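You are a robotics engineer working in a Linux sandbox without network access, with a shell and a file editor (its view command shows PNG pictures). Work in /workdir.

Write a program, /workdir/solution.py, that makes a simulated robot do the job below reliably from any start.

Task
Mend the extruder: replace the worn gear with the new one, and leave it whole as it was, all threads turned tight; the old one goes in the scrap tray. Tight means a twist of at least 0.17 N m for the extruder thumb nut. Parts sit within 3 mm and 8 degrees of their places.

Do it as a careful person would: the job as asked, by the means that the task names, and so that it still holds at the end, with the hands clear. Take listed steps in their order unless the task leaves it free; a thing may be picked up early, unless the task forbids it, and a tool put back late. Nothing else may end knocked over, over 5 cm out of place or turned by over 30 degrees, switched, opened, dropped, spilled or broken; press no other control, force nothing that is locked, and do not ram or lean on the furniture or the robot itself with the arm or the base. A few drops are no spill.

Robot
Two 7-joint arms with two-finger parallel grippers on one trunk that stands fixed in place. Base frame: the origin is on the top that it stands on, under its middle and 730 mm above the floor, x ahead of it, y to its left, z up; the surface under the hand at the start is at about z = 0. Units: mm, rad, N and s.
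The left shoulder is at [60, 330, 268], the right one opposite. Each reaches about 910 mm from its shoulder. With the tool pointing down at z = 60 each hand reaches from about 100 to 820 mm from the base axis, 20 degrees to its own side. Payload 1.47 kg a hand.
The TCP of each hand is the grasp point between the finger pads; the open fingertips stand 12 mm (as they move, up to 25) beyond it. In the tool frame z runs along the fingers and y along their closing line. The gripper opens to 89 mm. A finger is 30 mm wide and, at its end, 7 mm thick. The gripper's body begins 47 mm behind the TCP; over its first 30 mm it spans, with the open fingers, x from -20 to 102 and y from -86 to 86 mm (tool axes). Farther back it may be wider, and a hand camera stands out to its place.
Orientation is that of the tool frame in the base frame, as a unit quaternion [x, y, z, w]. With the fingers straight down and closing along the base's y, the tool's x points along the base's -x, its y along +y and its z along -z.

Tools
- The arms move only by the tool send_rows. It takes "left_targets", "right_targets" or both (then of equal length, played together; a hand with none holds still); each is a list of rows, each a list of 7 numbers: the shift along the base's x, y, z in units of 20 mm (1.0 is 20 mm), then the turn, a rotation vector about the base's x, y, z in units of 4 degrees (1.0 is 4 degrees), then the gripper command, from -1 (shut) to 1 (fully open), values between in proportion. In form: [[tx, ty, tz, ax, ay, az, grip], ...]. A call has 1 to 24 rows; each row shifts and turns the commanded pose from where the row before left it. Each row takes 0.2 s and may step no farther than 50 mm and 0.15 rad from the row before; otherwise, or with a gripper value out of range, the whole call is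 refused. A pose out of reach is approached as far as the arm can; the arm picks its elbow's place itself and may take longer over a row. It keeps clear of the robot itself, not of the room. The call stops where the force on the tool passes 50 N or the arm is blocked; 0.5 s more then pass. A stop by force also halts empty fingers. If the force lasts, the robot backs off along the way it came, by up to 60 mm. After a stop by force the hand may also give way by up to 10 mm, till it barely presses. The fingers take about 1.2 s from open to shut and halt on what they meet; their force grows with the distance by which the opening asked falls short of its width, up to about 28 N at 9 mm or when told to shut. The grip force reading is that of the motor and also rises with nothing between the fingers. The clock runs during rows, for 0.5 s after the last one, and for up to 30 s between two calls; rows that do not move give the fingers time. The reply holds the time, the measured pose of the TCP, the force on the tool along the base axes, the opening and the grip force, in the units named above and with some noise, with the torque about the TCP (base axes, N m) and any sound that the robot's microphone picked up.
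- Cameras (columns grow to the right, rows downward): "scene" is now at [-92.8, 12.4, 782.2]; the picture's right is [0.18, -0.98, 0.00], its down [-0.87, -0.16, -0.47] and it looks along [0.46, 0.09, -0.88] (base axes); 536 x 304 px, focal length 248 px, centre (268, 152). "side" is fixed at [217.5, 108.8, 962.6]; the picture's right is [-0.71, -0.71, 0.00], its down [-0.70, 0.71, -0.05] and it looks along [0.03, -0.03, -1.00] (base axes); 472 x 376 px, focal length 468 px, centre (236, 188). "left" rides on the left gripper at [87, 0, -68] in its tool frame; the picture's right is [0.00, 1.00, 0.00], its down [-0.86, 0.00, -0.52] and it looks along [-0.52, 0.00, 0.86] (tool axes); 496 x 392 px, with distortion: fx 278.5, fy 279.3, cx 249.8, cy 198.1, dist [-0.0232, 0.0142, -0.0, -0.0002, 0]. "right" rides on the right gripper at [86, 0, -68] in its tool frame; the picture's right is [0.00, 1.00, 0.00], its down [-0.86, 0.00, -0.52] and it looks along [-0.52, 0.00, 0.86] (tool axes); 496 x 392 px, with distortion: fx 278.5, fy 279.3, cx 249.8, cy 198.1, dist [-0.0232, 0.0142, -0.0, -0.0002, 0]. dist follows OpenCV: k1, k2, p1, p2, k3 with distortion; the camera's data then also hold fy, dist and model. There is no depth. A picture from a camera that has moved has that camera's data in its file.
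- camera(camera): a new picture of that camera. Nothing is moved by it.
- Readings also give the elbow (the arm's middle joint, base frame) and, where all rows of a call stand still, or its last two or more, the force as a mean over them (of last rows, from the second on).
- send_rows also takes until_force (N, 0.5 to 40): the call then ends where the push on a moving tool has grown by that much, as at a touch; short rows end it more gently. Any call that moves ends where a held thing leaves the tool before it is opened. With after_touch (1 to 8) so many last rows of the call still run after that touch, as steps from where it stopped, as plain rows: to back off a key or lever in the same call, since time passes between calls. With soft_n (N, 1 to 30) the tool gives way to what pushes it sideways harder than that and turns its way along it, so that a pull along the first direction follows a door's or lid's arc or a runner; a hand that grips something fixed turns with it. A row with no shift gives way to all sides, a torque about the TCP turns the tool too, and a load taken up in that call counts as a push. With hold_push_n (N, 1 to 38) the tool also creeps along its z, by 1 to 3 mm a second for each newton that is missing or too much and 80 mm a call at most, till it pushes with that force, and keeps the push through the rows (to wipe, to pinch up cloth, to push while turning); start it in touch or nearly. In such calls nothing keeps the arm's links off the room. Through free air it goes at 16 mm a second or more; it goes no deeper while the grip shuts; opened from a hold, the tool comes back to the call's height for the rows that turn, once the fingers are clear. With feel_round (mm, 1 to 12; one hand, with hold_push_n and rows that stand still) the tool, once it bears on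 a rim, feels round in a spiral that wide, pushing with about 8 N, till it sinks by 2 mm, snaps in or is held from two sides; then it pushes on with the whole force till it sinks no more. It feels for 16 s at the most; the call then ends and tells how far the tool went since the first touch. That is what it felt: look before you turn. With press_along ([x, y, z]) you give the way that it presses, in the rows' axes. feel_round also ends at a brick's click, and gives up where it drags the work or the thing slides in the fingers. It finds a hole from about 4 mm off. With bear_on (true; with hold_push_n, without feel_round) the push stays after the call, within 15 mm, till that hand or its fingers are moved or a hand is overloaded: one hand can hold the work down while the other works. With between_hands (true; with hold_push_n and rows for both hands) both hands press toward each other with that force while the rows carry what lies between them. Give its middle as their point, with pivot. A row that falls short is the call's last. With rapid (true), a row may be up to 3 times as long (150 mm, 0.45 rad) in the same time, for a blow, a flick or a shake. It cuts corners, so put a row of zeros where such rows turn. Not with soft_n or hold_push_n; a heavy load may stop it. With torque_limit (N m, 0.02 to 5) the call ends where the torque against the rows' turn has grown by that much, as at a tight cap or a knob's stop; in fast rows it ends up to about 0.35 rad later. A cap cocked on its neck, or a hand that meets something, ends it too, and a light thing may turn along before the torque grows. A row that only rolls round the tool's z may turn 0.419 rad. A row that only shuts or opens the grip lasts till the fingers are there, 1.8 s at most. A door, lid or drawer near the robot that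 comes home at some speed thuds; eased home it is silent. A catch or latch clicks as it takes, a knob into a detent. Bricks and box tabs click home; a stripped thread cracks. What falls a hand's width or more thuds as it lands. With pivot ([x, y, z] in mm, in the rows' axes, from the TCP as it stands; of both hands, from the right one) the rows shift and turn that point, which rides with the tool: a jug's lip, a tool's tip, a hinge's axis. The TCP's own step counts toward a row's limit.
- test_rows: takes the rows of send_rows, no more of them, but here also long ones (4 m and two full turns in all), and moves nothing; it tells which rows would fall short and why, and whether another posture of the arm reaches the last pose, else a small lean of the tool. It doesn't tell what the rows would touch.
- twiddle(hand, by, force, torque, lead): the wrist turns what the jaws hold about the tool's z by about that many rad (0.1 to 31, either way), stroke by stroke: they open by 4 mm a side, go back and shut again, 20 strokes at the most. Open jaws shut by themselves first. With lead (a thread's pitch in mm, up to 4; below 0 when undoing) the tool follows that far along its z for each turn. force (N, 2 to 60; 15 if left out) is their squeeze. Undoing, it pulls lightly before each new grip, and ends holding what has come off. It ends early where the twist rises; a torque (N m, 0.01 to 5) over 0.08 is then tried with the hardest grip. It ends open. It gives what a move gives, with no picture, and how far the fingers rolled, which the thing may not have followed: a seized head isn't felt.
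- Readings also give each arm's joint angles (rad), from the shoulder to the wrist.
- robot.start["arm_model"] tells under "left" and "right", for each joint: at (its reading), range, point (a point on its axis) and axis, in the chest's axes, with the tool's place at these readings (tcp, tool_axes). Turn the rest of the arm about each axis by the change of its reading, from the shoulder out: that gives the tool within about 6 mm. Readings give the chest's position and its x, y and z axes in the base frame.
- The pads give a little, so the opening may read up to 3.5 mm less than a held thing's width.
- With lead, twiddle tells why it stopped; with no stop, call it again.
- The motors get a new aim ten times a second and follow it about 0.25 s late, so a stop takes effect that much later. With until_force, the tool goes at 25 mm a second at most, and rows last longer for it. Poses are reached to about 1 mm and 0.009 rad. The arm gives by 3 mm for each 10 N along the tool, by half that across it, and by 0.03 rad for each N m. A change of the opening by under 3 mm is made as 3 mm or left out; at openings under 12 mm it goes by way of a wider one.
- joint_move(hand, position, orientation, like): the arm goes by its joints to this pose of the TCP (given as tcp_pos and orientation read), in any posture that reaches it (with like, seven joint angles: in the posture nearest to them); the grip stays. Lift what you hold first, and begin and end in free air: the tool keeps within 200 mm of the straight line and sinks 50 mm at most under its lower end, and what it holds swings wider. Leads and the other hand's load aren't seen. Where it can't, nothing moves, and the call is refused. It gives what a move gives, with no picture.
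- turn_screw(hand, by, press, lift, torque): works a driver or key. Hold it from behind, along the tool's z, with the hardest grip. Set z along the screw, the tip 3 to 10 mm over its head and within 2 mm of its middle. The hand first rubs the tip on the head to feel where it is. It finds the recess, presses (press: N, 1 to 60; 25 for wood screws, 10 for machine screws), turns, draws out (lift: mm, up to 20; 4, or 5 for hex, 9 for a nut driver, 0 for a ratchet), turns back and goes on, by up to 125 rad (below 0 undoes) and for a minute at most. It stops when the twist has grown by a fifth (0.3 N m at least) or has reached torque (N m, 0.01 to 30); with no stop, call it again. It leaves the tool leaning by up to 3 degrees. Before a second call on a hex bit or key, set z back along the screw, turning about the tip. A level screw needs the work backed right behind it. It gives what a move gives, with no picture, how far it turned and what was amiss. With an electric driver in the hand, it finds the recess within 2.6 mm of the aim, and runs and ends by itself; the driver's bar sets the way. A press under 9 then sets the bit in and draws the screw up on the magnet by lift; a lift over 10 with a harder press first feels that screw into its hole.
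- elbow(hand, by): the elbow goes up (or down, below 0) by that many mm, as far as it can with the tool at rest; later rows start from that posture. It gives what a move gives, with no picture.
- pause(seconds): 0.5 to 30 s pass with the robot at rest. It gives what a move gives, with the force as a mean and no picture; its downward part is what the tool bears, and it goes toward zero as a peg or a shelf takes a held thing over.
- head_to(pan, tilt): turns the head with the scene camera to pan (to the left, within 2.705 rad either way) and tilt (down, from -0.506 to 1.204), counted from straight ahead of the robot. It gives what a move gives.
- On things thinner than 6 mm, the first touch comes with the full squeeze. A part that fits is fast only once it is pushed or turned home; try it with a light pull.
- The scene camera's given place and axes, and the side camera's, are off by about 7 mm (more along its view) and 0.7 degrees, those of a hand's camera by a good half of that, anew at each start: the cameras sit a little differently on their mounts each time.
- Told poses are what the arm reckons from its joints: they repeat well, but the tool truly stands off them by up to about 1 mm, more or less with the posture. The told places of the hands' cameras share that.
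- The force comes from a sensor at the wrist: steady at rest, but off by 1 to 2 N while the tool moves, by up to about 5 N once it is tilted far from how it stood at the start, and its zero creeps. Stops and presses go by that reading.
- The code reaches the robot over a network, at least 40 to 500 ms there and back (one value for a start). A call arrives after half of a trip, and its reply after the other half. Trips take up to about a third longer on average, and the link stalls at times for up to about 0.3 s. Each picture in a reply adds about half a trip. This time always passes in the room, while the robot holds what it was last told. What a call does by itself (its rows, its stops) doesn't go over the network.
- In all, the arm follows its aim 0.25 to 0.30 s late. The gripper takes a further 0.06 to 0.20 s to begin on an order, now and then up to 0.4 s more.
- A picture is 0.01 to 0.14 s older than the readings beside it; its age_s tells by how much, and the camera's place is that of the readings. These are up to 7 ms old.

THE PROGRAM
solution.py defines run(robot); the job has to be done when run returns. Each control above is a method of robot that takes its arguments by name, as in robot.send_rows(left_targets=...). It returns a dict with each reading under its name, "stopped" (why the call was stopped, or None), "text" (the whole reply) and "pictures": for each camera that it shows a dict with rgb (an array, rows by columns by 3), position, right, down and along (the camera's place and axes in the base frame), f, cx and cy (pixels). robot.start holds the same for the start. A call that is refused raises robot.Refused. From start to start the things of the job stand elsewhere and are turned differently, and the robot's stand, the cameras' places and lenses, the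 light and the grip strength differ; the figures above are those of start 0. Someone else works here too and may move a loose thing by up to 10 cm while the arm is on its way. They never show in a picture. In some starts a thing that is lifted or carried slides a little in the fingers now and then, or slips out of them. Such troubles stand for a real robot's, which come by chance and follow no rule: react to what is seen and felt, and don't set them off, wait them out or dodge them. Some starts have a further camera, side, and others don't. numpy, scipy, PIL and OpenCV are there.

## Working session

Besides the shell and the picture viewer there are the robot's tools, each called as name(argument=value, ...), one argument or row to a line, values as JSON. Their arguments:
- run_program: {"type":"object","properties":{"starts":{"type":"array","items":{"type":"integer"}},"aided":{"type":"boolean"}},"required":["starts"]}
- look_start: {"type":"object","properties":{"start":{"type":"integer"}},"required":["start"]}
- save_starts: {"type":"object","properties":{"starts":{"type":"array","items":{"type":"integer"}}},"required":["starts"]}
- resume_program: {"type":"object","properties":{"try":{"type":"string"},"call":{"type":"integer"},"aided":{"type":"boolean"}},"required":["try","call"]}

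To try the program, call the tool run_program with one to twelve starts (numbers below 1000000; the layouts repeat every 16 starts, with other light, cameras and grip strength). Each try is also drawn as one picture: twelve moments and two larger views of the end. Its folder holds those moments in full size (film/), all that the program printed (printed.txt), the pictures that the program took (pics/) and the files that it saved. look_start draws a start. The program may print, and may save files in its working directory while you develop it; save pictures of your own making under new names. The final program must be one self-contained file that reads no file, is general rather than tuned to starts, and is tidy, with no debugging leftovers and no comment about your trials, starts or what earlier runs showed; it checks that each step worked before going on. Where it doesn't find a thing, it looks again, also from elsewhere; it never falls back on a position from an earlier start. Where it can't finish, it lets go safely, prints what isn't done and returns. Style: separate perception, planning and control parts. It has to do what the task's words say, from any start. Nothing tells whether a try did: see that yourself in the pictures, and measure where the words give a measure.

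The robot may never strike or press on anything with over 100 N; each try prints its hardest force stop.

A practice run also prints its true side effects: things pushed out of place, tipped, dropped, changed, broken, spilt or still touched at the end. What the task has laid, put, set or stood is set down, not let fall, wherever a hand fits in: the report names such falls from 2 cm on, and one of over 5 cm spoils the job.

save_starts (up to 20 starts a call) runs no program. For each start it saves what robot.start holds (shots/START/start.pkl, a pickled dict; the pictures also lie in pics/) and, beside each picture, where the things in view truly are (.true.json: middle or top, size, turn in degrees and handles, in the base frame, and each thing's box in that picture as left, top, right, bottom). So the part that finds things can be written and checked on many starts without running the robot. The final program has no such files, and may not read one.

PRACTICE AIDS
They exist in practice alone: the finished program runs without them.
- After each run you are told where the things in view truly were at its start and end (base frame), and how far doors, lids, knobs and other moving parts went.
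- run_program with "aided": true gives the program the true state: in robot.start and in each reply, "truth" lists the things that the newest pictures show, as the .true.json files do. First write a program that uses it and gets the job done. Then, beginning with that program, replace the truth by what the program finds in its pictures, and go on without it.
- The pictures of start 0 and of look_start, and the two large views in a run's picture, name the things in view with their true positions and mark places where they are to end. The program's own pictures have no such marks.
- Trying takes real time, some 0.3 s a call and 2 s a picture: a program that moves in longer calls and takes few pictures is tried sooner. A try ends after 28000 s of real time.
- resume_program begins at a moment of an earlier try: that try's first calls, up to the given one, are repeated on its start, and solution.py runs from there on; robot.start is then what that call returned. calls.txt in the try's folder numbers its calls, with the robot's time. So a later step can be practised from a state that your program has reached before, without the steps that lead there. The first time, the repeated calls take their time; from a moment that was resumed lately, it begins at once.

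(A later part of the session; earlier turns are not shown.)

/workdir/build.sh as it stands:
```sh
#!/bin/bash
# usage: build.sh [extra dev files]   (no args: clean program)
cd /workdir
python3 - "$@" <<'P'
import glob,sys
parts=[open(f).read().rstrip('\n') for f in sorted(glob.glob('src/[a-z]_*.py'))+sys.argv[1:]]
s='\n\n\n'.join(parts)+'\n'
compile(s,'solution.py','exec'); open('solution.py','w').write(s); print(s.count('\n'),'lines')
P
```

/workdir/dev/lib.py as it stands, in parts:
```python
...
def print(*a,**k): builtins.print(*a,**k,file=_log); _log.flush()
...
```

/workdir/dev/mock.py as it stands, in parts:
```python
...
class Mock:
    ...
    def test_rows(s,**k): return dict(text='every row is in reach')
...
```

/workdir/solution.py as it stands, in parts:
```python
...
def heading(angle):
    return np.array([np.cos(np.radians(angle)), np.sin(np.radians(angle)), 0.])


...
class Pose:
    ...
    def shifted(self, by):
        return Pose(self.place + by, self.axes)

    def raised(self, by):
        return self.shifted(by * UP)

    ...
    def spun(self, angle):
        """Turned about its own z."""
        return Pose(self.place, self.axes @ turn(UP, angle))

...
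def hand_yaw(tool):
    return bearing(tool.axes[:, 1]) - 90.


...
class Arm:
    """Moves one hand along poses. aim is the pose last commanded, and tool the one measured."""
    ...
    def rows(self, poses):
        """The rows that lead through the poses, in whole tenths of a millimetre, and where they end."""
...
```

```bash
cd /workdir; cat src/d_scene.py; cat src/a_head.py
```

```text
# ======================================================================================
# Perception: what is where
# ======================================================================================

BOARD_TOP = 9.


def disc(radius):
    size = 2 * int(radius / CELL) + 1
    return cv2.getStructuringElement(cv2.MORPH_ELLIPSE, (size, size))


def opened(mask, radius):
    return cv2.morphologyEx(mask.astype(np.uint8), cv2.MORPH_OPEN, disc(radius)) > 0


def closed(mask, radius):
    return cv2.morphologyEx(mask.astype(np.uint8), cv2.MORPH_CLOSE, disc(radius)) > 0


def patches(mask, least_area):
    _, labels, stats, _ = cv2.connectedComponentsWithStats(mask.astype(np.uint8))
    return mask & (stats[labels, cv2.CC_STAT_AREA] * CELL ** 2 >= least_area)


def signed_distance(mask):
    """For each cell, how far it lies outside the mask."""
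    outside, inside = (cv2.distanceTransform(m.astype(np.uint8), cv2.DIST_L2, 5) for m in (~mask, mask))
    return np.minimum(outside, 200.) * CELL - np.minimum(inside, 200.) * CELL


class Ground:
    """A map of the table top: bare, covered by a wooden board, or cluttered by something else."""

    def __init__(self):
        self.seen, self.bare, self.wood = (np.zeros(GRID.shape[:2], bool) for _ in range(3))
        self.measure()

    def add(self, view, solids):
        high, low = view.image.max(-1), view.image.min(-1)
        r, g, b = np.moveaxis(view.image, -1, 0)
        light = np.log(high + 30.)
        rough = np.abs(cv2.GaussianBlur(light, (0, 0), 1.) - cv2.GaussianBlur(light, (0, 0), 2.5))
        hue = (g - b) / np.maximum(r - b, 1.)
        warm = r - b > np.interp(r, (190., 235.), (0.15, 0.06)) * (r + 15.)
        brown = warm & (r - b < 0.5 * r) & (hue > 0.3) & (hue < 0.9) & (r > 90.)
        grey = (high - low < 0.16 * (high + 15.)) & (high > 60.) & (rough < 0.022) & ~brown
        bare, seen = view.plan(grey.astype(np.uint8), 0., solids)
        wood, wood_seen = view.plan(brown.astype(np.uint8), BOARD_TOP, solids)
        near = np.linalg.norm((GRID - view.camera.place)[..., :2], axis=-1) < 1.5 * view.camera.place[2]
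        self.seen |= seen & near
        self.bare |= patches(opened((bare > 0) & seen & near, 12.), 9000.)
        self.wood |= patches(opened((wood > 0) & wood_seen & near, 6.), 1500.)
        self.measure()

    def measure(self):
        self.to_wood = signed_distance(closed(self.wood, 16.))
        self.to_clutter = signed_distance(patches(opened(self.seen & ~closed(self.bare | self.wood, 20.), 10.), 4000.))
        self.to_covered = signed_distance(~self.bare | self.wood)

    @staticmethod
    def at(plane, points):
        cells = np.round((np.asarray(points)[..., :2] - GRID[0, 0, :2]) / CELL).astype(int)
        return plane[cells[..., 0].clip(0, plane.shape[0] - 1), cells[..., 1].clip(0, plane.shape[1] - 1)]


SEATED, HELD, LOOSE, LOST = 'seated', 'held', 'loose', 'lost'
FLIP = Pose(axes=turn((1., 0., 0.), 180.))


@dataclass(eq=False)
class Part:
    """A part of the extruder, and where it is now."""
    name: str
    shape: Shape
    seat: Pose           # its place on the extruder
    tips: float          # height of the fingertips over its middle in a grasp
    rest: float = 0.     # how far over its seat it comes to rest before it is fastened
    state: str = SEATED
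    rise: float = 0.     # seated: how far over its seat it stands
    pose: Pose = None    # held: in the tool's frame; loose: in the base frame; lost: where it was last
    outline: Pose = None  # held: how the camera saw it in the tool's frame just after the grasp


class Scene:
    """What is known of the things on the table, kept up to date from views."""

    def __init__(self):
        self.extruder = self.tray = None
        self.correction = Pose()
        self.ground = Ground()
        self.spinner = Part('spinner', SPINNER, Pose((0., 0., 97.5)), -4.8, 1.5)
        self.nuts = [Part(f'thumb nut {i + 1}', NUT, Pose((x, 0., 94.5)), -2.3, THREAD) for i, x in enumerate(STUDS)]
        self.cover = Part('cover', COVER, Pose((0., 0., 84.)), -2.2)
        self.worn = Part('worn gear', WORN_GEAR, Pose((0., 0., 68.)), 1.)
        self.new = Part('new gear', NEW_GEAR, Pose((0., 0., 68.)), 1., state=LOST)
        self.parts = [self.spinner, *self.nuts, self.cover, self.worn, self.new]

    def pose_of(self, part, tool=None):
        """In the base frame; None if that isn't known."""
        if part.state == SEATED and self.extruder is not None:
            return self.extruder @ part.seat.raised(part.rise)
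        if part.state == HELD and tool is not None:
            return tool @ part.pose
        return part.pose if part.state == LOOSE else None

    def bodies(self, tool=None, without=()):
        """The parts whose place is known, as (piece, pose); what is held only if the tool is given."""
        placed = [(part.shape.body, self.pose_of(part, tool)) for part in self.parts if part not in without]
        return [(body, pose) for body, pose in placed if pose is not None]

    def solids(self, tool=None, without=()):
        """The same with the extruder and the tray."""
        found = self.bodies(tool, without)
        if self.tray is not None and TRAY not in without:
            found += mounted(TRAY_WALLS, self.tray)
        if self.extruder is not None and EXTRUDER not in without:
            found += mounted([FOOT, *EXTRUDER[1:]], self.extruder)
        return found

    def fit_extruder(self, view, guess, reaches):
        seated = [part for part in self.parts if part.state == SEATED]
        others = [(part.shape.body, guess @ part.seat.raised(part.rise)) for part in seated]
        others += self.solids(view.tool, [EXTRUDER, *seated])
        return fit([view], mounted(EXTRUDER), guess, (8., 8., 0., 0., 0., 5.), reaches, others)

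    def track_extruder(self, view):
        """Follows small shifts of the extruder; false if it isn't about where it was."""
        found = self.fit_extruder(view, self.extruder, (6., 3., 2.))
        if found.good and found.count >= 40:
            self.extruder = found.pose
        return found.good and found.count >= 40

    def find_extruder(self, view, near):
        """Looks for the blue base, and tells its ends apart by the black lever."""
        for patch in scan(view, 'blue', BASE.top, 130., 100., within(near, 70.)):
            guess = patch.at_height(0. if self.extruder is None else self.extruder.place[2])
            found = self.fit_extruder(view, lever_first([view], guess), (10., 6., 4., 2.))
            if found.count >= 40 and found.support >= 0.5:
                self.extruder = found.pose
                return True
        return False

    def calibrate(self, views):
        """Finds the camera's true place on the hand, and the whole extruder, from views all around it."""
        rough = fit(views, mounted([BASE]), self.extruder, (10., 10., 0., 0., 0., 4.), (30., 20., 12., 6.),
                    self.solids(without=[EXTRUDER]) + mounted(EXTRUDER[1:], self.extruder), (6., 6., 6., 0., 0., 0.))
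        model = mounted(EXTRUDER)
        for part in (self.spinner, *self.nuts, self.cover):
            model += mounted(part.shape.pieces[:2 if part.shape is NUT else 1], part.seat)
        found = fit(views, model, lever_first(views, rough.pose), (8., 8., 0.5, 0.2, 0.2, 4.),
                    (12., 8., 5., 3., 2., 2.), camera_freedom=(4., 4., 6., 0.5, 0.5, 0.5))
        if found.support >= 0.7:
            self.extruder, self.correction = found.pose, found.correction
        return found.support >= 0.7

    def track_tray(self, view, guess):
        """Fits the tray near the guess; false if it isn't about there."""
        level = upright(guess.place, guess.yaw).at_height(BOARD_TOP + TRAY.height / 2)
        found = fit([view], mounted(TRAY.pieces), level, (6., 6., 2., 3., 3., 5.), (10., 6., 4., 3., 3.),
                    self.solids(view.tool, [TRAY]))
        if found.count >= 40 and found.support >= 0.45:
            self.tray = upright(found.pose.place, found.pose.yaw)
        return found.count >= 40 and found.support >= 0.45

    def find_tray(self, view, near):
        found = scan(view, 'red', 24., TRAY.length, TRAY.width, within(near, 70.), self.solids(view.tool, [TRAY]))
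        return any(self.track_tray(view, patch) for patch in found)

    def lies_in_tray(self, part, view):
        """Looks for something dark within the tray's red rim, and takes it for the part."""
        dark = (view.score('red') < 0.25) & (view.image.max(-1) < 130.)
        plan, seen = view.plan(dark.astype(np.uint8), self.tray.place[2] + TRAY.height / 2)
        inside = (np.abs(self.tray.inner(GRID)[..., :2]) < [47., 37.]).all(-1)
        blob = opened((plan > 0) & seen & inside, 6.)
        if blob.any():
            part.state, part.pose = LOOSE, upright(GRID[blob].mean(0)).at_height(self.tray.place[2] + 3.)
        return blob.any()

    def fit_part(self, part, views, guess, freedom, reaches=(6., 3., 2.)):
        """Fits a part near the guess, trying other turns of its lobes if the first doesn't suit."""
        nearby = self.solids(views[0].tool, [part])
        others = [(piece, pose) for piece, pose in nearby if not passes_through(piece, pose, guess)]
        pieces = [piece for piece in part.shape.pieces if len(others) == len(nearby) or isinstance(piece, Prism)]
        lobed, best = 0. < part.shape.period < 180., None
        for spin in np.arange(3 if lobed else 1) * part.shape.period / 3:
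            found = fit(views, mounted(pieces), guess.spun(spin),
                        (*freedom[:5], 8. if lobed else freedom[5] * bool(part.shape.period)), reaches, others)
            best = found if best is None or found.merit > best.merit + 2. else best
            if best.support > 0.9:
                break
        return best

    def fit_level(self, part, view, guess):
        """Fits a part that can only have shifted sideways and turned about the vertical."""
        steep = np.abs(guess.axes[2])
        return self.fit_part(part, [view], guess, (*(4. * (steep < 0.7)), *(4. * (steep >= 0.7))))

    def track_loose(self, part, view):
        """Follows small shifts of a loose part; false if it isn't about where it was."""
        found = self.fit_level(part, view, part.pose)
        if found.good and found.support >= 0.7:
            part.pose = teeth_down(part, [view], found.pose)
        return found.good and found.support >= 0.7

    def fit_held(self, part, view):
        """Finds how a part sits between the fingers that have just shut on it."""
        level = self.fit_level(part, view, view.tool @ part.pose)
        if level.good:
            part.pose = view.tool.inverse() @ level.pose
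            part.outline = self.held_outline(part, view, part.pose)
        return level.good and part.outline is not None

    def held_outline(self, part, view, guess):
        found = self.fit_part(part, [view], view.tool @ guess, (3., 3., 3., 6., 6., 3.))
        return view.tool.inverse() @ found.pose if found.good else None

    def track_held(self, part, view):
        """Follows a held part's turns about its own axis; false if it has slid in the fingers since the grasp.

        The camera tells distance worst, so a change along its line of sight counts half.
        """
        now = self.held_outline(part, view, part.outline)
        if now is None:
            return False
        change = part.outline.inverse() @ now
        sight = unit((view.tool @ part.outline).inner(view.camera.place))
        part.pose, part.outline = part.pose.spun(change.yaw), part.outline.spun(change.yaw)
        return np.linalg.norm(change.place - 0.5 * (change.place @ sight) * sight) < 1.4 and change.tilt < 4.

    def sightings(self, part, view, allowed, z=12.):
        """Patches of the part's colour that no other known thing accounts for."""
        others = self.bodies(view.tool, [part])
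        if part.shape.colour in ('dark', 'brass'):
            others += mounted(EXTRUDER[2:7], self.extruder)
        return scan(view, part.shape.colour, z, part.shape.length, part.shape.width, allowed, others, 4)

    def identify(self, part, views, near):
        """Finds how a loose part lies near a place, from two views; false if it isn't there."""
        fits, heights = [], np.arange(3., 105. if apart(near, self.extruder.place) < 90. else 40., 1.5)
        twins = [views[1].project(patch.place) for patch in self.sightings(part, views[1], within(near, 80.))]
        for patch in self.sightings(part, views[0], within(near, 60.))[:2] if twins else ():
            pixel = views[0].project(patch.place)
            pair = min(((views[0].on_level(pixel, z), views[1].on_level(twin, z))
                        for twin in twins for z in heights), key=lambda pair: apart(*pair))
            if apart(*pair) < 12.:
                level = upright((pair[0] + pair[1]) / 2, patch.yaw)
                fits += [self.fit_part(part, views, level @ Pose(axes=axes), (4., 4., 4., *freedom), (8., 5., 3., 2.))
                         for axes, freedom in resting_ways(part.shape)]
        if not fits:
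            return False
        best = max(fits, key=lambda found: found.merit)
        if best.support < 0.8:
            leaning = self.fit_part(part, views, best.pose, (4., 4., 4., 15., 15., 15.), (8., 6., 4., 3., 2.))
            best = leaning if leaning.support > best.support + 0.1 else best
        if best.good:
            part.state, part.pose = LOOSE, settled(part, as_before(part, teeth_down(part, views, best.pose)))
        return best.good

    def rise_of(self, part, view):
        """How far the part stands over its seat; None if the view doesn't show it there."""
        seat = self.extruder @ part.seat
        fits = [self.fit_part(part, [view], seat.raised(rise), (0.3, 0.3, 3., 0., 0., 3.)) for rise in {0., part.rest}]
        best = max(fits, key=lambda found: found.merit)
        return seat.inner(best.pose.place)[2] if best.count >= 12 and best.support >= 0.45 else None


def within(place, radius):
    return np.linalg.norm(GRID[..., :2] - np.asarray(place)[:2], axis=-1) < radius


def lever_first(views, extruder):
    """The extruder's pose, turned end for end if that is where the black lever shows."""
    ways = [extruder, extruder.spun(180.)]
    knobs = np.array([[way.outer(LEVER_KNOB) for way in ways]])
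    return ways[sum(view.sample(view.score('dark'), view.project(knobs))[0] for view in views).argmax()]


def teeth_down(part, views, pose):
    """The pose, with a gear's z pointing away from its teeth."""
    return pose @ FLIP if part.shape is NEW_GEAR and teeth_side(views, pose) > 0 else pose


def as_before(part, pose):
    """Of the poses that look like this one, that which is turned most as the part was last."""
    if part.pose is None or not part.shape.period:
        return pose
    return min((pose.spun(spin) for spin in np.arange(0., 360., part.shape.period)), key=part.pose.differs)


def lowest(part, pose):
    return pose.outer(part.shape.body.corners)[:, 2].min()


def settled(part, pose):
    """The pose, resting on the table, a board or the tray's floor if it is about at the height of one."""
    drops = np.array([0., BOARD_TOP, BOARD_TOP + TRAY.height / 2 + TRAY_FLOOR]) - lowest(part, pose)
    drop = min(drops, key=abs)
    return pose.raised(drop) if abs(drop) < 4. else pose


def passes_through(piece, pose, part_pose):
    """Whether a piece is a stud or the shaft that a part sits on."""
    return piece.top == SHAFT_TOP and piece.distance(pose.inner(part_pose.place)) < 2.


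def resting_ways(shape):
    """The ways in which a part can lie on a level top, each with its freedom to turn."""
    ways = [(np.eye(3), (0., 0., 8.))]
    if shape in (NUT, SPINNER):
        ways.append((FLIP.axes, (0., 0., 8.)))
    if shape is not COVER:
        yaws = np.arange(0., 360. if shape in (NUT, SPINNER) else 180., 45.)
        ways += [(turn(UP, yaw) @ turn((0., 1., 0.), 90.), (20., 0., 0.)) for yaw in yaws]
    return ways
"""Replaces the extruder's worn gear with the new one.

The right hand takes off the spinner, the thumb nuts and the cover, puts the worn gear in the scrap
tray, fits the new gear and builds the extruder up again. The left hand holds the extruder down while
the spinner is pulled off. Lengths are in mm, forces in N, angles in degrees unless said otherwise.
"""
import re
from contextlib import suppress
from dataclasses import dataclass
from functools import cached_property, lru_cache, partial
from itertools import chain

import cv2
import numpy as np
from scipy.spatial.transform import Rotation
```

```bash
cd /workdir; cat src/b_geometry.py src/c_vision.py; cat dev/wrap.py
```

```text
# ======================================================================================
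# Geometry: poses, and the shapes of the things and of the hand
# ======================================================================================

UP = np.array([0., 0., 1.])


def heading(angle):
    return np.array([np.cos(np.radians(angle)), np.sin(np.radians(angle)), 0.])


def bearing(vector):
    return float(np.degrees(np.arctan2(vector[1], vector[0])))


def wrap(angle, period=360.):
    return (angle + period / 2) % period - period / 2


def turn(axis, angle):
    return Rotation.from_rotvec(np.radians(angle) * np.asarray(axis, float)).as_matrix()


def unit(vectors):
    return vectors / np.maximum(np.linalg.norm(vectors, axis=-1, keepdims=True), 1e-9)


def apart(a, b):
    """Distance between two points as seen from above."""
    return float(np.hypot(a[0] - b[0], a[1] - b[1]))


class Pose:
    """A place and three axes (the columns of a rotation matrix)."""

    def __init__(self, place=(0., 0., 0.), axes=None):
        self.place = np.array(place, float)
        self.axes = np.eye(3) if axes is None else np.array(axes, float)

    def __matmul__(self, other):
        return Pose(self.outer(other.place), self.axes @ other.axes)

    def inverse(self):
        return Pose(-self.place @ self.axes, self.axes.T)

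    def outer(self, points):
        return np.asarray(points, float) @ self.axes.T + self.place

    def inner(self, points):
        return (np.asarray(points, float) - self.place) @ self.axes

    def shifted(self, by):
        return Pose(self.place + by, self.axes)

    def raised(self, by):
        return self.shifted(by * UP)

    def at_height(self, z):
        return self.raised(z - self.place[2])

    def spun(self, angle):
        """Turned about its own z."""
        return Pose(self.place, self.axes @ turn(UP, angle))

    def nudged(self, step):
        """Shifted by step[:3] and turned by step[3:], both in its own axes."""
        return self @ Pose(step[:3], Rotation.from_rotvec(step[3:], degrees=True).as_matrix())

    def differs(self, other):
        """By how much, as the distance plus the angle between the two."""
        angle = np.degrees(Rotation.from_matrix(self.axes.T @ other.axes).magnitude())
        return float(np.linalg.norm(self.place - other.place) + angle)

    @property
    def yaw(self):
        return bearing(self.axes[:, 0])

    @property
    def tilt(self):
        return float(np.degrees(np.arccos(np.clip(self.axes[2, 2], -1., 1.))))


def upright(place, yaw=0.):
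    return Pose(place, turn(UP, yaw))


def rectangle(length, width):
    corners = np.array([[1, -1], [1, 1], [-1, 1], [-1, -1], [1, -1]]) * [length / 2, width / 2]
    sides = [np.linspace(a, b, int(np.linalg.norm(b - a) / 2.5) + 1, endpoint=False)
             for a, b in zip(corners, corners[1:])]
    return np.vstack(sides)


def circle(radius, lobes=0, depth=0., count=48):
    angles = np.linspace(0., 2 * np.pi, count, endpoint=False)
    radii = radius - depth * np.abs(np.sin(lobes * angles / 2)) ** 1.2
    return radii[:, None] * np.c_[np.cos(angles), np.sin(angles)]


class Prism:
    """An outline drawn out along z. With a colour, its contour is looked for in pictures."""

    def __init__(self, outline, bottom, top, colour=None, at=(0., 0.)):
        self.outline = outline + at
        self.bottom, self.top, self.colour = bottom, top, colour
        along = unit(np.roll(self.outline, -1, 0) - self.outline)
        self.middles = (np.roll(self.outline, -1, 0) + self.outline) / 2
        self.tangents = np.c_[along, np.zeros(len(along))]
        self.normals = np.cross(self.tangents, UP)
        hull = cv2.approxPolyDP(cv2.convexHull(self.outline.astype(np.float32)), 0.25, True)[:, 0]
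        sides = unit(np.cross(np.c_[np.roll(hull, -1, 0) - hull, np.zeros(len(hull))], UP))
        self.corners = np.array([[x, y, z] for x, y in hull for z in (bottom, top)])
        self.middle = (self.corners.min(0) + self.corners.max(0)) / 2
        self.radius = np.linalg.norm(self.corners - self.middle, axis=1).max()
        self.planes = np.vstack([sides, UP, -UP])
        self.offsets = np.r_[(sides[:, :2] * hull).sum(1), top, -bottom]

    def distance(self, points):
        """How far the points lie outside; a little too low off the edges."""
        return (points @ self.planes.T - self.offsets).max(-1)

    def hides(self, points, eye, margin):
        """Which of the points have the prism, grown by the margin, between them and the eye."""
        outside = points @ self.planes.T - self.offsets - margin
        change = (eye - points) @ self.planes.T
        crossing = -outside / np.where(np.abs(change) < 1e-9, 1e-9, change)
        enters = np.where(change < 0, crossing, 0.).max(1).clip(0., None)
        leaves = np.where(change >= 0, crossing, 1.).min(1).clip(None, 1.)
        return enters < leaves

    def contour(self, eye):
        """Points, tangents and outward directions of the contour that the eye sees."""
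        facing = ((eye[:2] - self.middles) * self.normals[:, :2]).sum(1) > 0
        points, tangents, outward = [], [], []
        for z, normal in ((self.top, UP), (self.bottom, -UP)):
            rim = facing != ((eye[2] - z) * normal[2] > 0)
            points.append(np.c_[self.middles[rim], np.full(rim.sum(), z)])
            tangents.append(self.tangents[rim])
            outward.append(unit(self.normals[rim] + normal))
        heights = np.arange(self.bottom + 1., self.top - 0.5, 1.5)
        ahead, sight = self.outline.mean(0) - eye[:2], self.outline - eye[:2]
        angles = np.arctan2(sight @ [-ahead[1], ahead[0]], sight @ ahead)
        if np.ptp(angles) < 2.:
            for i, side in ((angles.argmax(), 1.), (angles.argmin(), -1.)):
                points.append(np.c_[np.tile(self.outline[i], (len(heights), 1)), heights])
                tangents.append(np.tile(UP, (len(heights), 1)))
                outward.append(np.tile(side * unit(np.cross(UP, [*sight[i], 0.])), (len(heights), 1)))
        points, tangents, outward = map(np.vstack, (points, tangents, outward))
        clear = ~self.hides(points + 1.6 * outward, eye, -0.2)
        return points[clear], tangents[clear], outward[clear]


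class Hole:
    """The mouth of a bore in a face that looks up (side 1) or down (side -1)."""
    colour = 'dark'

    def __init__(self, radius, z, side=1, at=(0., 0.)):
        self.ring = Prism(circle(radius, count=24), z, z, at=at)
        self.z, self.side = z, side

    def hides(self, points, eye, margin):
        return np.zeros(len(points), bool)

    def contour(self, eye):
        points = np.c_[self.ring.middles, np.full(len(self.ring.middles), self.z)]
        open_to_view = unit(eye - points)[:, 2] * self.side > 0.35
        return points[open_to_view], self.ring.tangents[open_to_view], self.ring.normals[open_to_view]


@dataclass(frozen=True, eq=False)
class Shape:
    """A loose thing about its middle; it looks the same again after a turn by period about its z."""
    colour: str
    length: float
    width: float
    height: float
    period: float
    pieces: list

    @cached_property
    def body(self):
        return Prism(self.pieces[0].outline, -self.height / 2, self.height / 2)


STUDS = (36., -36.)
SPINNER = Shape('green', 25., 25., 15., 60., [Prism(circle(13., 6, 1.8), -7.5, 7.5, 'green'), Hole(2.6, -7.5, -1)])
NUT = Shape('orange', 25., 25., 13., 30.,
            [Prism(circle(12.5, 12, 0.9, 72), -3.6, 6.4, 'orange'), Hole(3., 6.4), Hole(3., -6.5, -1)])
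COVER = Shape('white', 92., 34., 8., 180., [Prism(rectangle(92., 34.2), -4., 4., 'white')]
              + [Hole(3.3, 4., at=(x, 0.)) for x in (0., *STUDS)])
NEW_GEAR = Shape('brass', 18., 18., 20., 0.,
                 [Prism(circle(9.), -2., 10., 'brass'), Prism(circle(8.5), -9.8, -2., 'brass'),
                  Hole(2.6, 10.), Hole(2.6, -10., -1)])
WORN_GEAR = Shape('dark', 18., 18., 20., 0., [Prism(circle(9.), -10., 10., 'dark')])
TRAY = Shape('red', 100., 80., 22., 180., [Prism(rectangle(100., 80.), -11., 11., 'red')])
TRAY_FLOOR = -7.
TRAY_WALLS = [Prism(rectangle(100., 80.), -11., TRAY_FLOOR),
              *[Prism(rectangle(100., 3.), -11., 11., at=(0., y)) for y in (38.5, -38.5)],
              *[Prism(rectangle(3., 80.), -11., 11., at=(x, 0.)) for x in (48.5, -48.5)]]

SHAFT_TOP = 99.
THREAD, PITCH = 6., 1.
FOOT = Prism(rectangle(130., 100.), 0., 12.)
BASE = Prism(rectangle(130.2, 100.2), 11., 12., 'blue')
LEVER_KNOB = np.array([-17., -39., 76.])
EXTRUDER = [BASE,
            Prism(rectangle(90.5, 44.4), 53.7, 57.7, 'red'),
            Prism(rectangle(52., 52.), 12., 24.),
            Prism(rectangle(43., 43.), 24., 54.),
            Prism(rectangle(14., 68.), 58., 64., at=(-17., -14.)),
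            Prism(rectangle(12., 16.), 58., 76., at=LEVER_KNOB[:2]),
            Prism(rectangle(6., 30.), 61., 68., at=(-7., 28.)),
            *[Prism(circle(3.), 58., SHAFT_TOP, at=(x, 0.)) for x in (0., *STUDS)],
            *[Prism(circle(5.5), 58., 80., at=(x, 0.)) for x in STUDS]]


def mounted(pieces, pose=None):
    return [(piece, pose or Pose()) for piece in pieces]


TRUNK = [Prism(circle(45.), 0., 600.), *[Prism(circle(65.), 0., 330., at=(60., y)) for y in (330., -330.)]]
WRIST = np.array([0., 0., -245.])
WRIST_OFFSET = 76.
HAND_BULK = Prism(rectangle(220., 180.), -340., -25., at=(30., 0.))


def tip_reach(opening):
    """How far the fingertips stand beyond the TCP."""
    return float(np.interp(opening, (0., 18., 25., 34., 45., 60., 89.), (24.6, 25.3, 25.3, 24.7, 23.5, 21., 12.3)))


def hand_pose(place, yaw, lean=0.):
    """Fingers down, camera opposite to the heading yaw; leaning towards that heading lifts the camera."""
    return Pose(place, turn(UP, yaw) @ turn((0., 1., 0.), 180. + lean))


def hand_yaw(tool):
    return bearing(tool.axes[:, 1]) - 90.


@lru_cache
def finger_pieces(opening):
    """Both fingers with their links, in the tool's axes."""
    tip = tip_reach(opening)
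    steps = ((7.5, -18., 0.), (13., -45., -17.), (27., -60., -41.), (45., -75., -55.))
    return [Prism(rectangle(29., thickness), tip + back, tip + front, at=(0., side * (opening + thickness) / 2))
            for side in (1., -1.) for thickness, back, front in steps]


@lru_cache
def hand_pieces(opening):
    """The whole hand, in the tool's axes."""
    body = Prism(rectangle(44., min(opening + 100., 172.)), -77., -47.)
    camera = Prism(rectangle(104., 60.), -100., -47., at=(52., 0.))
    return [*finger_pieces(opening), body, camera, Prism(circle(50.), -260., -77.)]
# ======================================================================================
# Perception: pictures, and the fitting of shapes to them
# ======================================================================================

CELL = 2.
GRID = np.stack(np.broadcast_arrays(np.arange(20., 680., CELL)[:, None], np.arange(-420., 520., CELL), 0.), -1)
COLOUR_LEVEL = {'blue': 0.16, 'green': 0.09, 'red': 0.3, 'orange': 0.3, 'brass': 0.42}
PATCH_LEVELS = {'blue': (0.14, 0.22), 'green': (0.12, 0.2), 'red': (0.27, 0.42), 'orange': (0.42, 0.56),
                'brass': (0.4, 0.58), 'white': (2.55, 2.75), 'dark': (-2.4, -2.2)}


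def ramp(values, low, high):
    return np.clip((values - low) / (high - low), 0., 1.)


def balanced(rgb):
    """The picture, smoothed a little, with its greys made neutral and of a fixed brightness."""
    image = cv2.GaussianBlur(rgb.astype(np.float32), (0, 0), 0.6)
    pixels = image[::4, ::4].reshape(-1, 3)
    high, low = pixels.max(1), pixels.min(1)
    greys = pixels[(high - low < 0.2 * high) & (high > 70) & (high < 245)]
    if len(greys) < 100:
        return image
    cast = np.median(greys / greys.mean(1, keepdims=True), 0)
    return (image / cast * 160. / np.clip(np.median(greys), 110., 200.)).astype(np.float32)


def colour_score(image, colour):
    """How much each pixel is of that colour, from 0 to about 1."""
    r, g, b = np.moveaxis(image, -1, 0)
    if colour == 'blue':
        return ((b - np.maximum(r, g)) / (b + 20.)).clip(0.)
    if colour == 'green':
        return ((g - np.maximum(r, b)) / (g + 20.)).clip(0.)
    if colour == 'white':
        return np.log(np.minimum(np.minimum(r, g), b) + 20.) / 2
    if colour == 'dark':
        return -np.log(np.maximum(np.maximum(r, g), b) + 20.) / 2
    strength = ((r - b) / (r + 15.)).clip(0.)
    hue = (g - b) / np.maximum(r - b, 1.)
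    if colour == 'red':
        return strength * ramp(hue, 0.22, 0.12)
    if colour == 'orange':
        return strength * ramp(hue, 0.12, 0.24) * ramp(hue, 0.78, 0.66)
    return strength * ramp(hue, 0.44, 0.54) * ramp(hue, 1.1, 0.9)


def told_pose(picture):
    axes = Rotation.from_matrix(np.array([picture[key] for key in ('right', 'down', 'along')]).T)
    return Pose(picture['position'], axes.as_matrix())


class View:
    """One picture with its camera; for a hand's camera also the tool's pose and opening."""

    def __init__(self, picture, tool=None, opening=0., correction=None):
        self.image = balanced(picture['rgb'])
        self.told = told_pose(picture)
        self.camera = self.told @ (correction or Pose())
        self.focal = np.array([picture['f'], picture.get('fy', picture['f'])], float)
        self.centre = np.array([picture['cx'], picture['cy']], float)
        self.radial = np.array(picture.get('dist', (0., 0.))[:2], float)
        self.tool, self.opening = tool, round(opening * 2) / 2
        self.scores = {}

    def score(self, colour):
        if colour not in self.scores:
            self.scores[colour] = colour_score(self.image, colour).astype(np.float32)
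        return self.scores[colour]

    def bulge(self, flat):
        square = np.minimum((flat ** 2).sum(-1, keepdims=True), 2.)
        return 1. + self.radial[0] * square + self.radial[1] * square ** 2

    def project(self, points, camera=None):
        local = (camera or self.camera).inner(points)
        flat = local[..., :2] / np.maximum(local[..., 2:], 1.)
        return flat * self.bulge(flat) * self.focal + self.centre

    def on_level(self, pixels, z):
        """Where the rays through these pixels meet the height z."""
        seen = (np.asarray(pixels, float) - self.centre) / self.focal
        flat = seen / self.bulge(seen / self.bulge(seen))
        rays = np.concatenate([flat, np.ones_like(flat[..., :1])], -1) @ self.camera.axes.T
        return self.camera.place + rays * (z - self.camera.place[2]) / np.minimum(rays[..., 2:], -0.02)

    def shows(self, points, border=3.):
        """Which of the points lie in the picture and not behind a finger."""
        pixels = self.project(points)
        shown = ((pixels > border) & (pixels < np.array(self.image.shape[1::-1]) - 1 - border)).all(-1)
        if self.tool is not None:
            local, eye = self.tool.inner(points), self.tool.inner(self.camera.place)
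            for piece in finger_pieces(self.opening):
                shown &= ~piece.hides(local, eye, 1.)
        return shown
< truncated lines 351-354 >
...ER_LINEAR, borderMode=cv2.BORDER_REPLICATE)

    def plan(self, plane, z, solids=()):
        """A picture plane redrawn on the grid at height z, and the cells that no finger or solid hides."""
        clear = np.ones(self.image.shape[:2], np.uint8)
        fingers = [] if self.tool is None else mounted(finger_pieces(self.opening), self.tool)
        for piece, pose in [*fingers, *solids]:
            corners = pose.outer(piece.corners)
            if self.camera.inner(corners)[:, 2].min() > 5.:
                cv2.fillConvexPoly(clear, cv2.convexHull(self.project(corners).astype(np.int32)), 0)
        clear = cv2.erode(clear, np.ones((7, 7), np.uint8), borderValue=0)
        pixels = self.project(GRID + z * UP)
        return self.sample(plane, pixels), self.sample(clear, pixels) > 0


def find_edges(view, colour, pixels, normals, reach):
    """Along each normal, the offset in pixels at which the colour ends; nan where it doesn't."""
    steps = np.arange(-reach - 2., reach + 2.01, 0.5)
    line = pixels[:, None] + normals[:, None] * steps[:, None]
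    score, rgb = view.sample(view.score(colour), line), view.sample(view.image, line)
    inside, drop = score[:, :-8], score[:, :-8] - score[:, 8:]
    slope = np.linalg.norm(rgb[:, 5:-3] - rgb[:, 3:-5], axis=2)
    if colour in COLOUR_LEVEL:
        plausible = (inside > COLOUR_LEVEL[colour]) & (drop > 0.25 * inside)
    else:
        plausible = drop > (0.02 if colour == 'white' else 0.12)
    strength = np.sqrt(slope * drop.clip(0.)) * plausible * np.exp(-0.5 * (steps[4:-4] / reach) ** 2)
    rows, best = np.arange(len(pixels)), strength.argmax(1)
    middle = best.clip(1, strength.shape[1] - 2)
    before, peak, after = (strength[rows, middle + k] for k in (-1, 0, 1))
    fine = 0.25 * (before - after) / np.minimum(before - 2 * peak + after, -1e-9)
    return np.where((peak > 0) & (best == middle), steps[4:-4][middle] + fine.clip(-0.25, 0.25), np.nan)


@dataclass
class Edges:
    """Points of a model's contour in one view, and where the picture has them."""
    view: View
    points: np.ndarray
    normals: np.ndarray
    found: np.ndarray
    colours: np.ndarray

    def misses(self, pose, camera=None):
        return ((self.view.project(pose.outer(self.points), camera) - self.found) * self.normals).sum(1)


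def trace(view, model, pose, reach, others=()):
    """Looks for the visible contour of a model, a list of (piece, pose), near where it should be."""
    eye = view.camera.place
    scene = [(piece, pose @ mount) for piece, mount in model] + list(others)
    gathered = [(np.zeros((0, 3)), np.zeros((0, 2)), np.zeros((0, 2)), np.zeros(0, str))]
    for piece, placed in scene[:len(model)]:
        if piece.colour is None:
            continue
        points, tangents, outward = piece.contour(placed.inner(eye))
        points, tangents, outward = placed.outer(points), tangents @ placed.axes.T, outward @ placed.axes.T
        clear = view.shows(points + 0.7 * outward, reach + 3.)
        for other, where in scene:
            if (other, where) != (piece, placed) and clear.any():
                touching = isinstance(piece, Hole) and np.allclose(where.place, placed.place)
                clear &= ~other.hides(where.inner(points), where.inner(eye), -0.3 if touching else 0.8)
        if not clear.any():
            continue
        points, tangents, outward = points[clear], tangents[clear], outward[clear]
        pixels = view.project(points)
        normals = unit(view.project(points + 0.1 * tangents) - pixels)[:, ::-1] * [1., -1.]
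        normals *= np.sign(((view.project(points + 0.1 * outward) - pixels) * normals).sum(1, keepdims=True) + 1e-9)
        offsets = find_edges(view, piece.colour, pixels, normals, reach)
        gathered.append((pose.inner(points), normals, pixels + normals * offsets[:, None],
                         np.full(len(points), piece.colour)))
    return Edges(view, *map(np.concatenate, zip(*gathered)))


@dataclass
class Fit:
    pose: Pose
    support: float
    count: int
    correction: Pose = None

    @property
    def good(self):
        return self.count >= 12 and self.support >= 0.6

    @property
    def merit(self):
        return self.count * (2 * self.support - 1)


def fit(views, model, pose, freedom, reaches=(6., 3., 2.), others=(), camera_freedom=(0.,) * 6):
    """Moves the model until its contour lies on the pictures' edges.

    freedom is how far the pose may be off, along and about its own axes; camera_freedom is the same
    for the camera on its mount. The support is the share of the contour that the pictures bear out.
    """
    spread = np.array([*freedom, *camera_freedom], float)
    free = spread > 0
    start, mount = pose, views[0].told.inverse() @ views[0].camera
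    correction, values = mount, np.zeros(free.sum())

    def unpack(values):
        step = np.zeros(12)
        step[free] = values * spread[free]
        return start.nudged(step[:6]), mount.nudged(step[6:])

    def misses(edges, pose, correction):
        return np.concatenate([e.misses(pose, e.view.told @ correction) for e in edges])

    def cost(values, edges, weights):
        return np.r_[weights * np.nan_to_num(misses(edges, *unpack(values))), 2. * values]

    for reach in reaches:
        edges = [trace(view, model, pose, reach, others) for view in views]
        for _ in range(3 if free.any() else 0):
            weights = np.nan_to_num(1. / np.hypot(1., misses(edges, pose, correction) / (0.25 * reach)))
            here = cost(values, edges, weights)
            slopes = np.array([cost(values + d, edges, weights) - here for d in 0.01 * np.eye(len(values))]) / 0.01
            values = values - np.linalg.solve(slopes @ slopes.T, slopes @ here)
            pose, correction = unpack(values)
        for view in views:
            view.camera = view.told @ correction
    off = np.abs(misses(edges, pose, correction))
    return Fit(pose, float((off < 1.2).sum() / max(len(off), 1)), len(off), correction)


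def scan(view, colour, z, length, width, allowed=True, solids=(), most=3):
    """The places at height z that look most like a patch of that colour and size, best first."""
    likeness = ramp(view.score(colour), *PATCH_LEVELS[colour])
    plan, seen = view.plan(likeness * (view.score('red') < 0.25) if colour == 'dark' else likeness, z, solids)
    plan = np.where(seen, plan, np.median(plan[seen]) if seen.any() else 0.).astype(np.float32)
    rim = 0.15 * width + 6.
    size = int((np.hypot(length, width) / 2 + rim) / CELL) + 2
    steps = np.arange(-size, size + 1) * CELL
    offsets = np.stack(np.broadcast_arrays(steps[:, None], steps, 0.), -1)
    yaws = np.arange(0., 180., 6.) if length > width else [0.]
    scores = []
    for yaw in yaws:
        beyond = (np.abs(offsets @ turn(UP, yaw))[..., :2] - [length / 2, width / 2]).max(-1)
        inside, around = beyond < 0, (beyond >= 0) & (beyond < rim)
        scores.append(cv2.filter2D(plan, -1, (inside / inside.sum() - around / around.sum()).astype(np.float32)))
    best, which = np.max(scores, 0) * allowed, np.argmax(scores, 0)
    found = []
    while len(found) < most and best.max() > 0.17:
        cell = np.unravel_index(best.argmax(), best.shape)
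        found.append(upright(GRID[cell] + z * UP, yaws[which[cell]]))
        best[np.linalg.norm(GRID - GRID[cell], axis=-1) < 0.9 * width] = 0.
    return found


def teeth_side(views, pose):
    """Which half of a gear shows the stripes of its teeth: 1 for +z, -1 for -z, 0 if unclear."""
    angles = np.radians(np.arange(-50., 50.1))
    window = np.cos(1.8 * angles) ** 2
    waves = np.exp(1j * np.array([[20.], [22.], [24.]]) * angles) * window / window.sum()
    energy = {1: 1e-6, -1: 1e-6}
    for view in views:
        around = angles + np.radians(bearing(pose.inner(view.camera.place)))
        for side in energy:
            heights = side * np.arange(2., 7.6, 0.5)[:, None]
            band = pose.outer(np.stack(np.broadcast_arrays(8.6 * np.cos(around), 8.6 * np.sin(around), heights), -1))
            if view.shows(band.reshape(-1, 3)).mean() < 0.98:
                return 0
            light = np.log(view.sample(view.image, view.project(band)).sum(-1) + 30.).mean(0)
            energy[side] += (np.abs(waves @ (light - np.polyval(np.polyfit(angles, light, 2), angles))) ** 2).mean()
    return int(energy[1] > 5 * energy[-1]) - int(energy[-1] > 5 * energy[1])
# ---- dev only ----
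import builtins as _b, pickle as _pk, traceback as _tb, time as _time
np.set_printoptions(suppress=True, precision=1, linewidth=220)
_f = open('log.txt', 'w'); _S = []; _G = dict(t=0., n=0, truth=None, depth=0, call=0)
def _log(*a):
    _b.print('%4d %6.1f' % (_G['call'], _G['t']), *[' '.join(str(x).split()) for x in a], file=_f); _f.flush()
def print(*a): _log('##', *a); _b.print('%.0f' % _G['t'], *a) if not str(a[0]).startswith('Done') else None
def _P(p): return 'None' if p is None else '%s y%.1f t%.1f' % (p.place, p.yaw, p.tilt)
def _true(name, near):
    name = name.replace(' 1', '').replace(' 2', '')
    T = [t for t in _G['truth'] or [] if name in t['name']]
    if not T: return ''
    t = min(T, key=lambda t: apart(t['centre'], near))
    return 'TRUE %s y%.0f t%s' % (np.array(t['centre']), t['yaw'], t['tilt'])
class _Robot:
    def __init__(s, r): s.r = r; s.start = r.start; s.Refused = r.Refused
    def __getattr__(s, name):
        def call(**kw):
            _G['call'] += 1
            try: o = getattr(s.r, name)(**kw)
            except s.Refused as e: _log('REFUSED', name, e); raise
            _G['t'] = o.get('time', _G['t'])
            if o.get('truth') is not None: _G['truth'] = o['truth']
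            skip = ('time', 'left_', 'right_', 'chest', 'head pan', 'left joints', 'right joints', 'truth')
            extra = ' | '.join(l for l in o['text'].split('\n') if not l.startswith(skip))
            extra = extra.replace("the commanded pose now lies on the row's line, as far along as the tool got", '').replace('the force on the tool changed by as much as was asked', 'touch').replace(' (right hand)', '')[:300]
            if name == 'send_rows':
                h = 'left' if 'left_targets' in kw else 'right'; R = np.array(kw[h + '_targets'])
                tool = Pose(o[h + '_tcp_pos'], Rotation.from_quat(o[h + '_orientation']).as_matrix())
                _log('  >', h[0], len(R), R[:, :3].sum(0) * 20, 'r%.0f' % (R[:, 5].sum() * 4), {k[:5]: v for k, v in kw.items() if 'targets' not in k} or '', '=', tool.place, 'y%.0f l%.1f' % (hand_yaw(tool), 180 - tool.tilt),
                     'q%.0f' % np.degrees(o[h + '_joint angles'][-1]), 'F', np.array(o[h + '_wrist_force']), 'T%.2f' % o[h + '_ft_torque'][2], 'w%.1f' % o[h + '_width'], extra)
                if h == 'left': _log('  R', np.array(o['right_tcp_pos']), np.array(o['right_wrist_force']))
            elif name in ('elbow', 'joint_move'): _log('  !', name, kw['hand'], np.degrees(o[kw['hand'] + '_joint angles']).round(), extra)
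            elif name == 'test_rows':
                if 'short' in extra: _log('  ?', extra[:170])
            elif name == 'camera':
                pic = dict(o['pictures'][kw['camera']]); pic['rgb'] = cv2.imencode('.png', pic['rgb'])[1]
                _S.append(dict(call=_G['call'], pic=pic, truth=o.get('truth'), cam=kw['camera']))
            return o
        return call
def _hook(cls, name, after=None, before=None):
    old = getattr(cls, name)
    def new(self, *a, **k):
        if before: before(self, *a, **k)
        r = old(self, *a, **k)
        if after: after(self, r, *a, **k)
        return r
    setattr(cls, name, new)
def _state(sc):
    D = lambda p: None if p is None else (p.place, p.axes)
    return dict(extruder=D(sc.extruder), tray=D(sc.tray), correction=D(sc.correction), parts=[(p.state, p.rise, D(p.pose), D(p.outline)) for p in sc.parts])
def _looked(s, v):
    _S[-1].update(tool=(v.tool.place, v.tool.axes), width=s.hand.opening, state=_state(s.scene)); _log('  look', len(_S) - 1)
_hook(Scout, 'look', _looked)
_oldfit = fit
def fit(*a, **k):
    r = _oldfit(*a, **k); _G['fit'] = r; return r
_F = lambda r: '%.2f/%d' % (r.support, r.count)
def _ext(s, r, *a): _log('  ext', r, _F(_G['fit']) if 'fit' in _G else '', _P(s.extruder), _true('motor', (0, 0)))
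for _n in ('track_extruder', 'find_extruder'): _hook(Scene, _n, _ext)
_hook(Scene, 'calibrate', lambda s, r, *a: (_ext(s, r), _log('  CAL', s.correction.place, Rotation.from_matrix(s.correction.axes).as_rotvec(degrees=True))))
_hook(Scene, 'lies_in_tray', lambda s, r, p, v: _log('  in tray', r, _P(p.pose), _true(p.name, s.tray.place)))
_hook(Scene, 'track_tray', lambda s, r, *a: _log('  tray', r, _F(_G['fit']), _P(s.tray), _true('scrap tray', (0, 0))))
_hook(Scene, 'fit_part', lambda s, r, *a, **k: _G.update(part=r))
_hook(Scene, 'track_loose', lambda s, r, p, v: _log('  loose', p.name, r, _F(_G['part']), _P(p.pose), _true(p.name, p.pose.place)))
_hook(Scene, 'identify', lambda s, r, p, v, near: _log('  identify', p.name, near, r, _P(p.pose), _true(p.name, near)))
_hook(Scene, 'fit_level', lambda s, r, p, v, g: p.state == HELD and _log('  level', p.name, _F(r), _P(FLIP @ v.tool.inverse() @ r.pose)))
_hook(Scene, 'held_outline', lambda s, r, p, v, g: _log('  outline', p.name, _F(_G['part']), _P(r and FLIP @ r), 'change', r and _P(g.inverse() @ r), _true(p.name, v.tool.place)))
_hook(Scene, 'rise_of', lambda s, r, p, v: _log('  rise', p.name, r and round(r, 1), _F(_G['part']), _true(p.name, s.extruder.outer(p.seat.place))))
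_hook(Scene, 'sightings', lambda s, r, p, *a: _log('  sightings', p.name, [q.place[:2].astype(int).tolist() for q in r]))
for _n in ('grasp', 'set_down', 'offer', 'unscrew', 'screw_on', 'snap_on', 'draw_off', 'tighten'):
    _hook(Fitter, _n, before=lambda s, p, *a, _n=_n: _log('*', _n, p.name, p.state, 'rise %.2f' % p.rise, _true(p.name, s.hand.tool.place)))
_hook(Fitter, 'hold_down', before=lambda s: _log('* hold_down'))
_hook(Fitter, 'lower', lambda s, r, *a: _log('  height %.1f' % r, 'off', (s.hand.tool.place - a[0].place)[:2]))
_hook(Arm, 'roll_limits', lambda s, r: _log('  limits', np.array(r)))
_hook(Arm, 'travel', lambda s, r, sc, opts, *a: _log('  travel', s.side[0], r.place, 'y%.0f l%.0f' % (hand_yaw(r), 180 - r.tilt), 'cost %.0f' % [c for c, p in opts if p is r][0], '+%.0f' % strain(r, s.opening, s.shoulder, s.least_span), 'of', len(opts), 'q', np.degrees(s.joints[:3]).round(), 'sw %.0f' % ((s.elbow - s.shoulder) @ heading(bearing(s.tool.place - s.shoulder) + 90.))))
_hook(Fitter, '__init__', lambda s, r, *a: _G.update(fitter=s))
_run = run
def run(robot):
    t0 = _time.process_time()
    try: _run(_Robot(robot))
    except BaseException: _log(_tb.format_exc()[-1500:]); _b.print(_tb.format_exc()[-900:])
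    finally:
        g = _G['fitter'].scene.ground
        _pk.dump(dict(shots=_S, ground=[np.packbits(m) for m in (g.seen, g.bare, g.wood)]), open('views.pkl', 'wb'))
        _b.print('cpu %.0f calls %d pics %d' % (_time.process_time() - t0, _G['call'], len(_S)))
```

```bash
cd /workdir; cp solution.py dev/solution_018.py; sed -n 420,436p runs/018_start59/calls.txt | cut -c1-300; cat > dev/probe.py <<'E'
# ---- dev only ----
np.set_printoptions(suppress=True, precision=1, linewidth=220)
def run(robot):
    s = robot.start
    print([k for k in s.keys()])
    print('\n'.join(l for l in s['text'].split('\n'))[:900])
    if 'arm_model' not in s: print('no arm model')
    hand, helper = Arm(robot, 'right', 350.), Arm(robot, 'left', 200.)
    hand.partner, helper.partner = helper, hand
    a = hand.aim
    print('yaw', hand_yaw(a), 'wound', hand.wound)
    def test(name, poses):
        t = robot.test_rows(**hand.rows(poses)[0])['text']
        print(name, '::', ' '.join(t.split())[:260])
    test('stay', [a])
    for d in range(0, 360, 45):
        test('shift %d' % d, [a.shifted(k * heading(d)) for k in (5., 20., 60., 120.)])
    test('up', [a.raised(k) for k in (5., 20., 60., 120.)])
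    test('down', [a.raised(-k) for k in (5., 20.)])
    for w in (1, -1):
        test('roll %d' % w, [a.spun(-w * k) for k in (5., 20., 60., 90.)])
E
./build.sh dev/probe.py
```

```text
420 741.2 s send_rows
421 742.3 s send_rows
422 743.4 s send_rows
423 744.5 s send_rows
424 745.7 s send_rows
425 746.8 s send_rows
426 748.0 s send_rows
427 749.1 s send_rows
428 750.6 s send_rows
429 752.2 s send_rows
430 752.6 s camera
431 754.0 s send_rows
432 754.7 s test_rows
433 755.1 s test_rows
434 755.6 s test_rows
435 756.1 s test_rows
436 756.5 s test_rows
1873 lines
```

resume_program(
  try="018_start59",
  call=431,
)

```text
start 59: the program ran to its end; ended at 759 s after 13 calls; force stops 0; side effects: none; picture: runs/019_start59/film.png
truly, at the start (base frame, mm): extruder motor middle [172.0, 90.0, 50.0], turned -38.0 degrees; new gear middle [431.0, -110.0, 10.0], turned -52.0 degrees; extruder cover middle [172.0, 90.0, 84.0], turned -38.0 degrees; extruder thumb nut middle [143.0, 112.0, 94.0], turned -38.0 degrees; extruder thumb nut middle [200.0, 68.0, 94.0], turned -38.0 degrees; shaft spinner middle [172.0, 90.0, 98.0], turned -38.0 degrees; worn gear middle [172.0, 90.0, 68.0], turned -38.0 degrees; scrap top [265.0, -74.0, 13.0], turned 159.0 degrees; extruder leaflet middle [607.0, 110.0, 133.0], turned -93.0 degrees; fixings kit board middle [312.0, 333.0, 10.0], turned -98.0 degrees; spares kit board middle [318.0, -123.0, 9.0], turned -90.0 degrees; scrap tray middle [265.0, -74.0, 20.0], turned 159.0 degrees; orange cloth middle [299.0, 609.0, 13.0], its own corners [[205.0, 715.0, 1.0], [213.0, 515.0, 1.0], [399.0, 520.0, 1.0], [372.0, 700.0, 8.0]], 40% lying open; teal t-shirt middle [317.0, -378.0, 42.0], its own corners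 (two of the hem, then the upper outer ends) [[222.0, -388.0, 2.0], [338.0, -365.0, 1.0], [222.0, -452.0, 10.0], [240.0, -314.0, 3.0]], the middle of its top edge [401.0, -430.0, 10.0], 11% lying open
truly, at the end (base frame, mm): extruder motor middle [172.0, 90.0, 50.0], turned -38.0 degrees; extruder cover middle [173.0, 90.0, 84.0], turned -38.0 degrees; extruder thumb nut middle [144.0, 112.0, 94.0], turned 93.0 degrees; extruder thumb nut middle [201.0, 68.0, 94.0], turned 92.0 degrees; shaft spinner middle [300.0, 150.0, 8.0], turned -59.0 degrees; worn gear middle [265.0, -77.0, 23.0], turned -89.0 degrees; scrap top [265.0, -74.0, 13.0], turned 159.0 degrees; scrap tray middle [265.0, -74.0, 20.0], turned 159.0 degrees; fixings kit board middle [312.0, 333.0, 10.0], turned -98.0 degrees; orange cloth middle [299.0, 609.0, 13.0], its own corners [[205.0, 715.0, 1.0], [213.0, 515.0, 1.0], [399.0, 520.0, 1.0], [372.0, 700.0, 8.0]], 40% lying open; spares kit board middle [318.0, -123.0, 9.0], turned -90.0 degrees
grip_force', 'left_joint angles', 'left_elbow', 'right_tcp_pos', 'right_orientation', 'right_wrist_force', 'right_mean force', 'right_ft_torque', 'right_width', 'right_grip_force', 'right_joint angles', 'right_elbow', "right joints allow a turn about the tool's z of", 'chest position', 'chest axes', 'head pan, tilt', 'pictures', 'arm_model']
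time: 754.0
left_tcp_pos: [300.2, 600.1, 329.7]
left_orientation: [0.707, 0.707, 0.001, 0.001]
left_wrist_force: [-0.3, 0.3, -0.5]
left_mean force: [-0.32, 0.4, -0.55]
left_ft_torque: [-0.06, -0.05, 0.0]
left_width: 0.0
left_grip_force: 20.7
left_joint angles: [-0.192, -0.471, -0.511, 2.135, -0.227, 1.428, 0.948]
left_elbow: [-35.9, 337.9, 550.0]
right_tcp_pos: [143.9, 111.8, 142.8]
right_orientation: [0.48, 0.877, 0.002, 0.001]
right_wrist_force: [-0.1, 0.3, 0.2]
right_mean force: [-0.14, 0.21, 0.14]
right_ft_torque: [-0.04, -0.01, 0.01]
right_width: 36.4
right_grip_force: 0.0
right_joint angles: [0.658, 0.059, 0.733, 2.251, -0.058, 0.845, -0.714]
right_elbow: [83.0, -267.9, 558.1]
right joints allow a turn about the tool's z of: [3.665, -2.269]
chest position: [0.2, -0.0, 268.2]
chest axes: [[1.0, 0.0, 0.0], [0.0, 1.0, 0.0], [0.0, 0.0, 1.0]]
head pan, tilt: [0.049, 1.147]
yaw -57.38559667417441 wound 40.90918657234078
stay :: every row is in reach
shift 0 :: every row is in reach
shift 45 :: right hand would fall short: row 1, 2, 3, 4 (row 1: the arm would meet the other arm; short by 3.0 mm and 0.0 rad; another posture of the arm reaches the last pose)
shift 90 :: right hand would fall short: row 1, 2, 3, 4 (row 1: the arm would meet the other arm; short by 4.0 mm and 0.0 rad; no clear posture reaches the last pose from here)
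shift 135 :: right hand would fall short: row 1, 2, 3, 4 (row 1: the arm would meet the other arm; short by 5.0 mm and 0.0 rad; no clear posture reaches the last pose from here; it does with the tool turned by [0.506, -0.105, 0.0] rad about the base axes)
shift 180 :: right hand would fall short: row 1, 2, 3, 4 (row 1: the arm would meet the other arm; short by 4.0 mm and 0.0 rad; another posture of the arm reaches the last pose)
shift 225 :: every row is in reach
shift 270 :: every row is in reach
shift 315 :: every row is in reach
up :: right hand would fall short: row 1, 2, 3, 4 (row 1: the arm would meet the other arm; short by 4.0 mm and 0.0 rad; another posture of the arm reaches the last pose)
down :: every row is in reach
roll 1 :: every row is in reach
roll -1 :: every row is in reach
```

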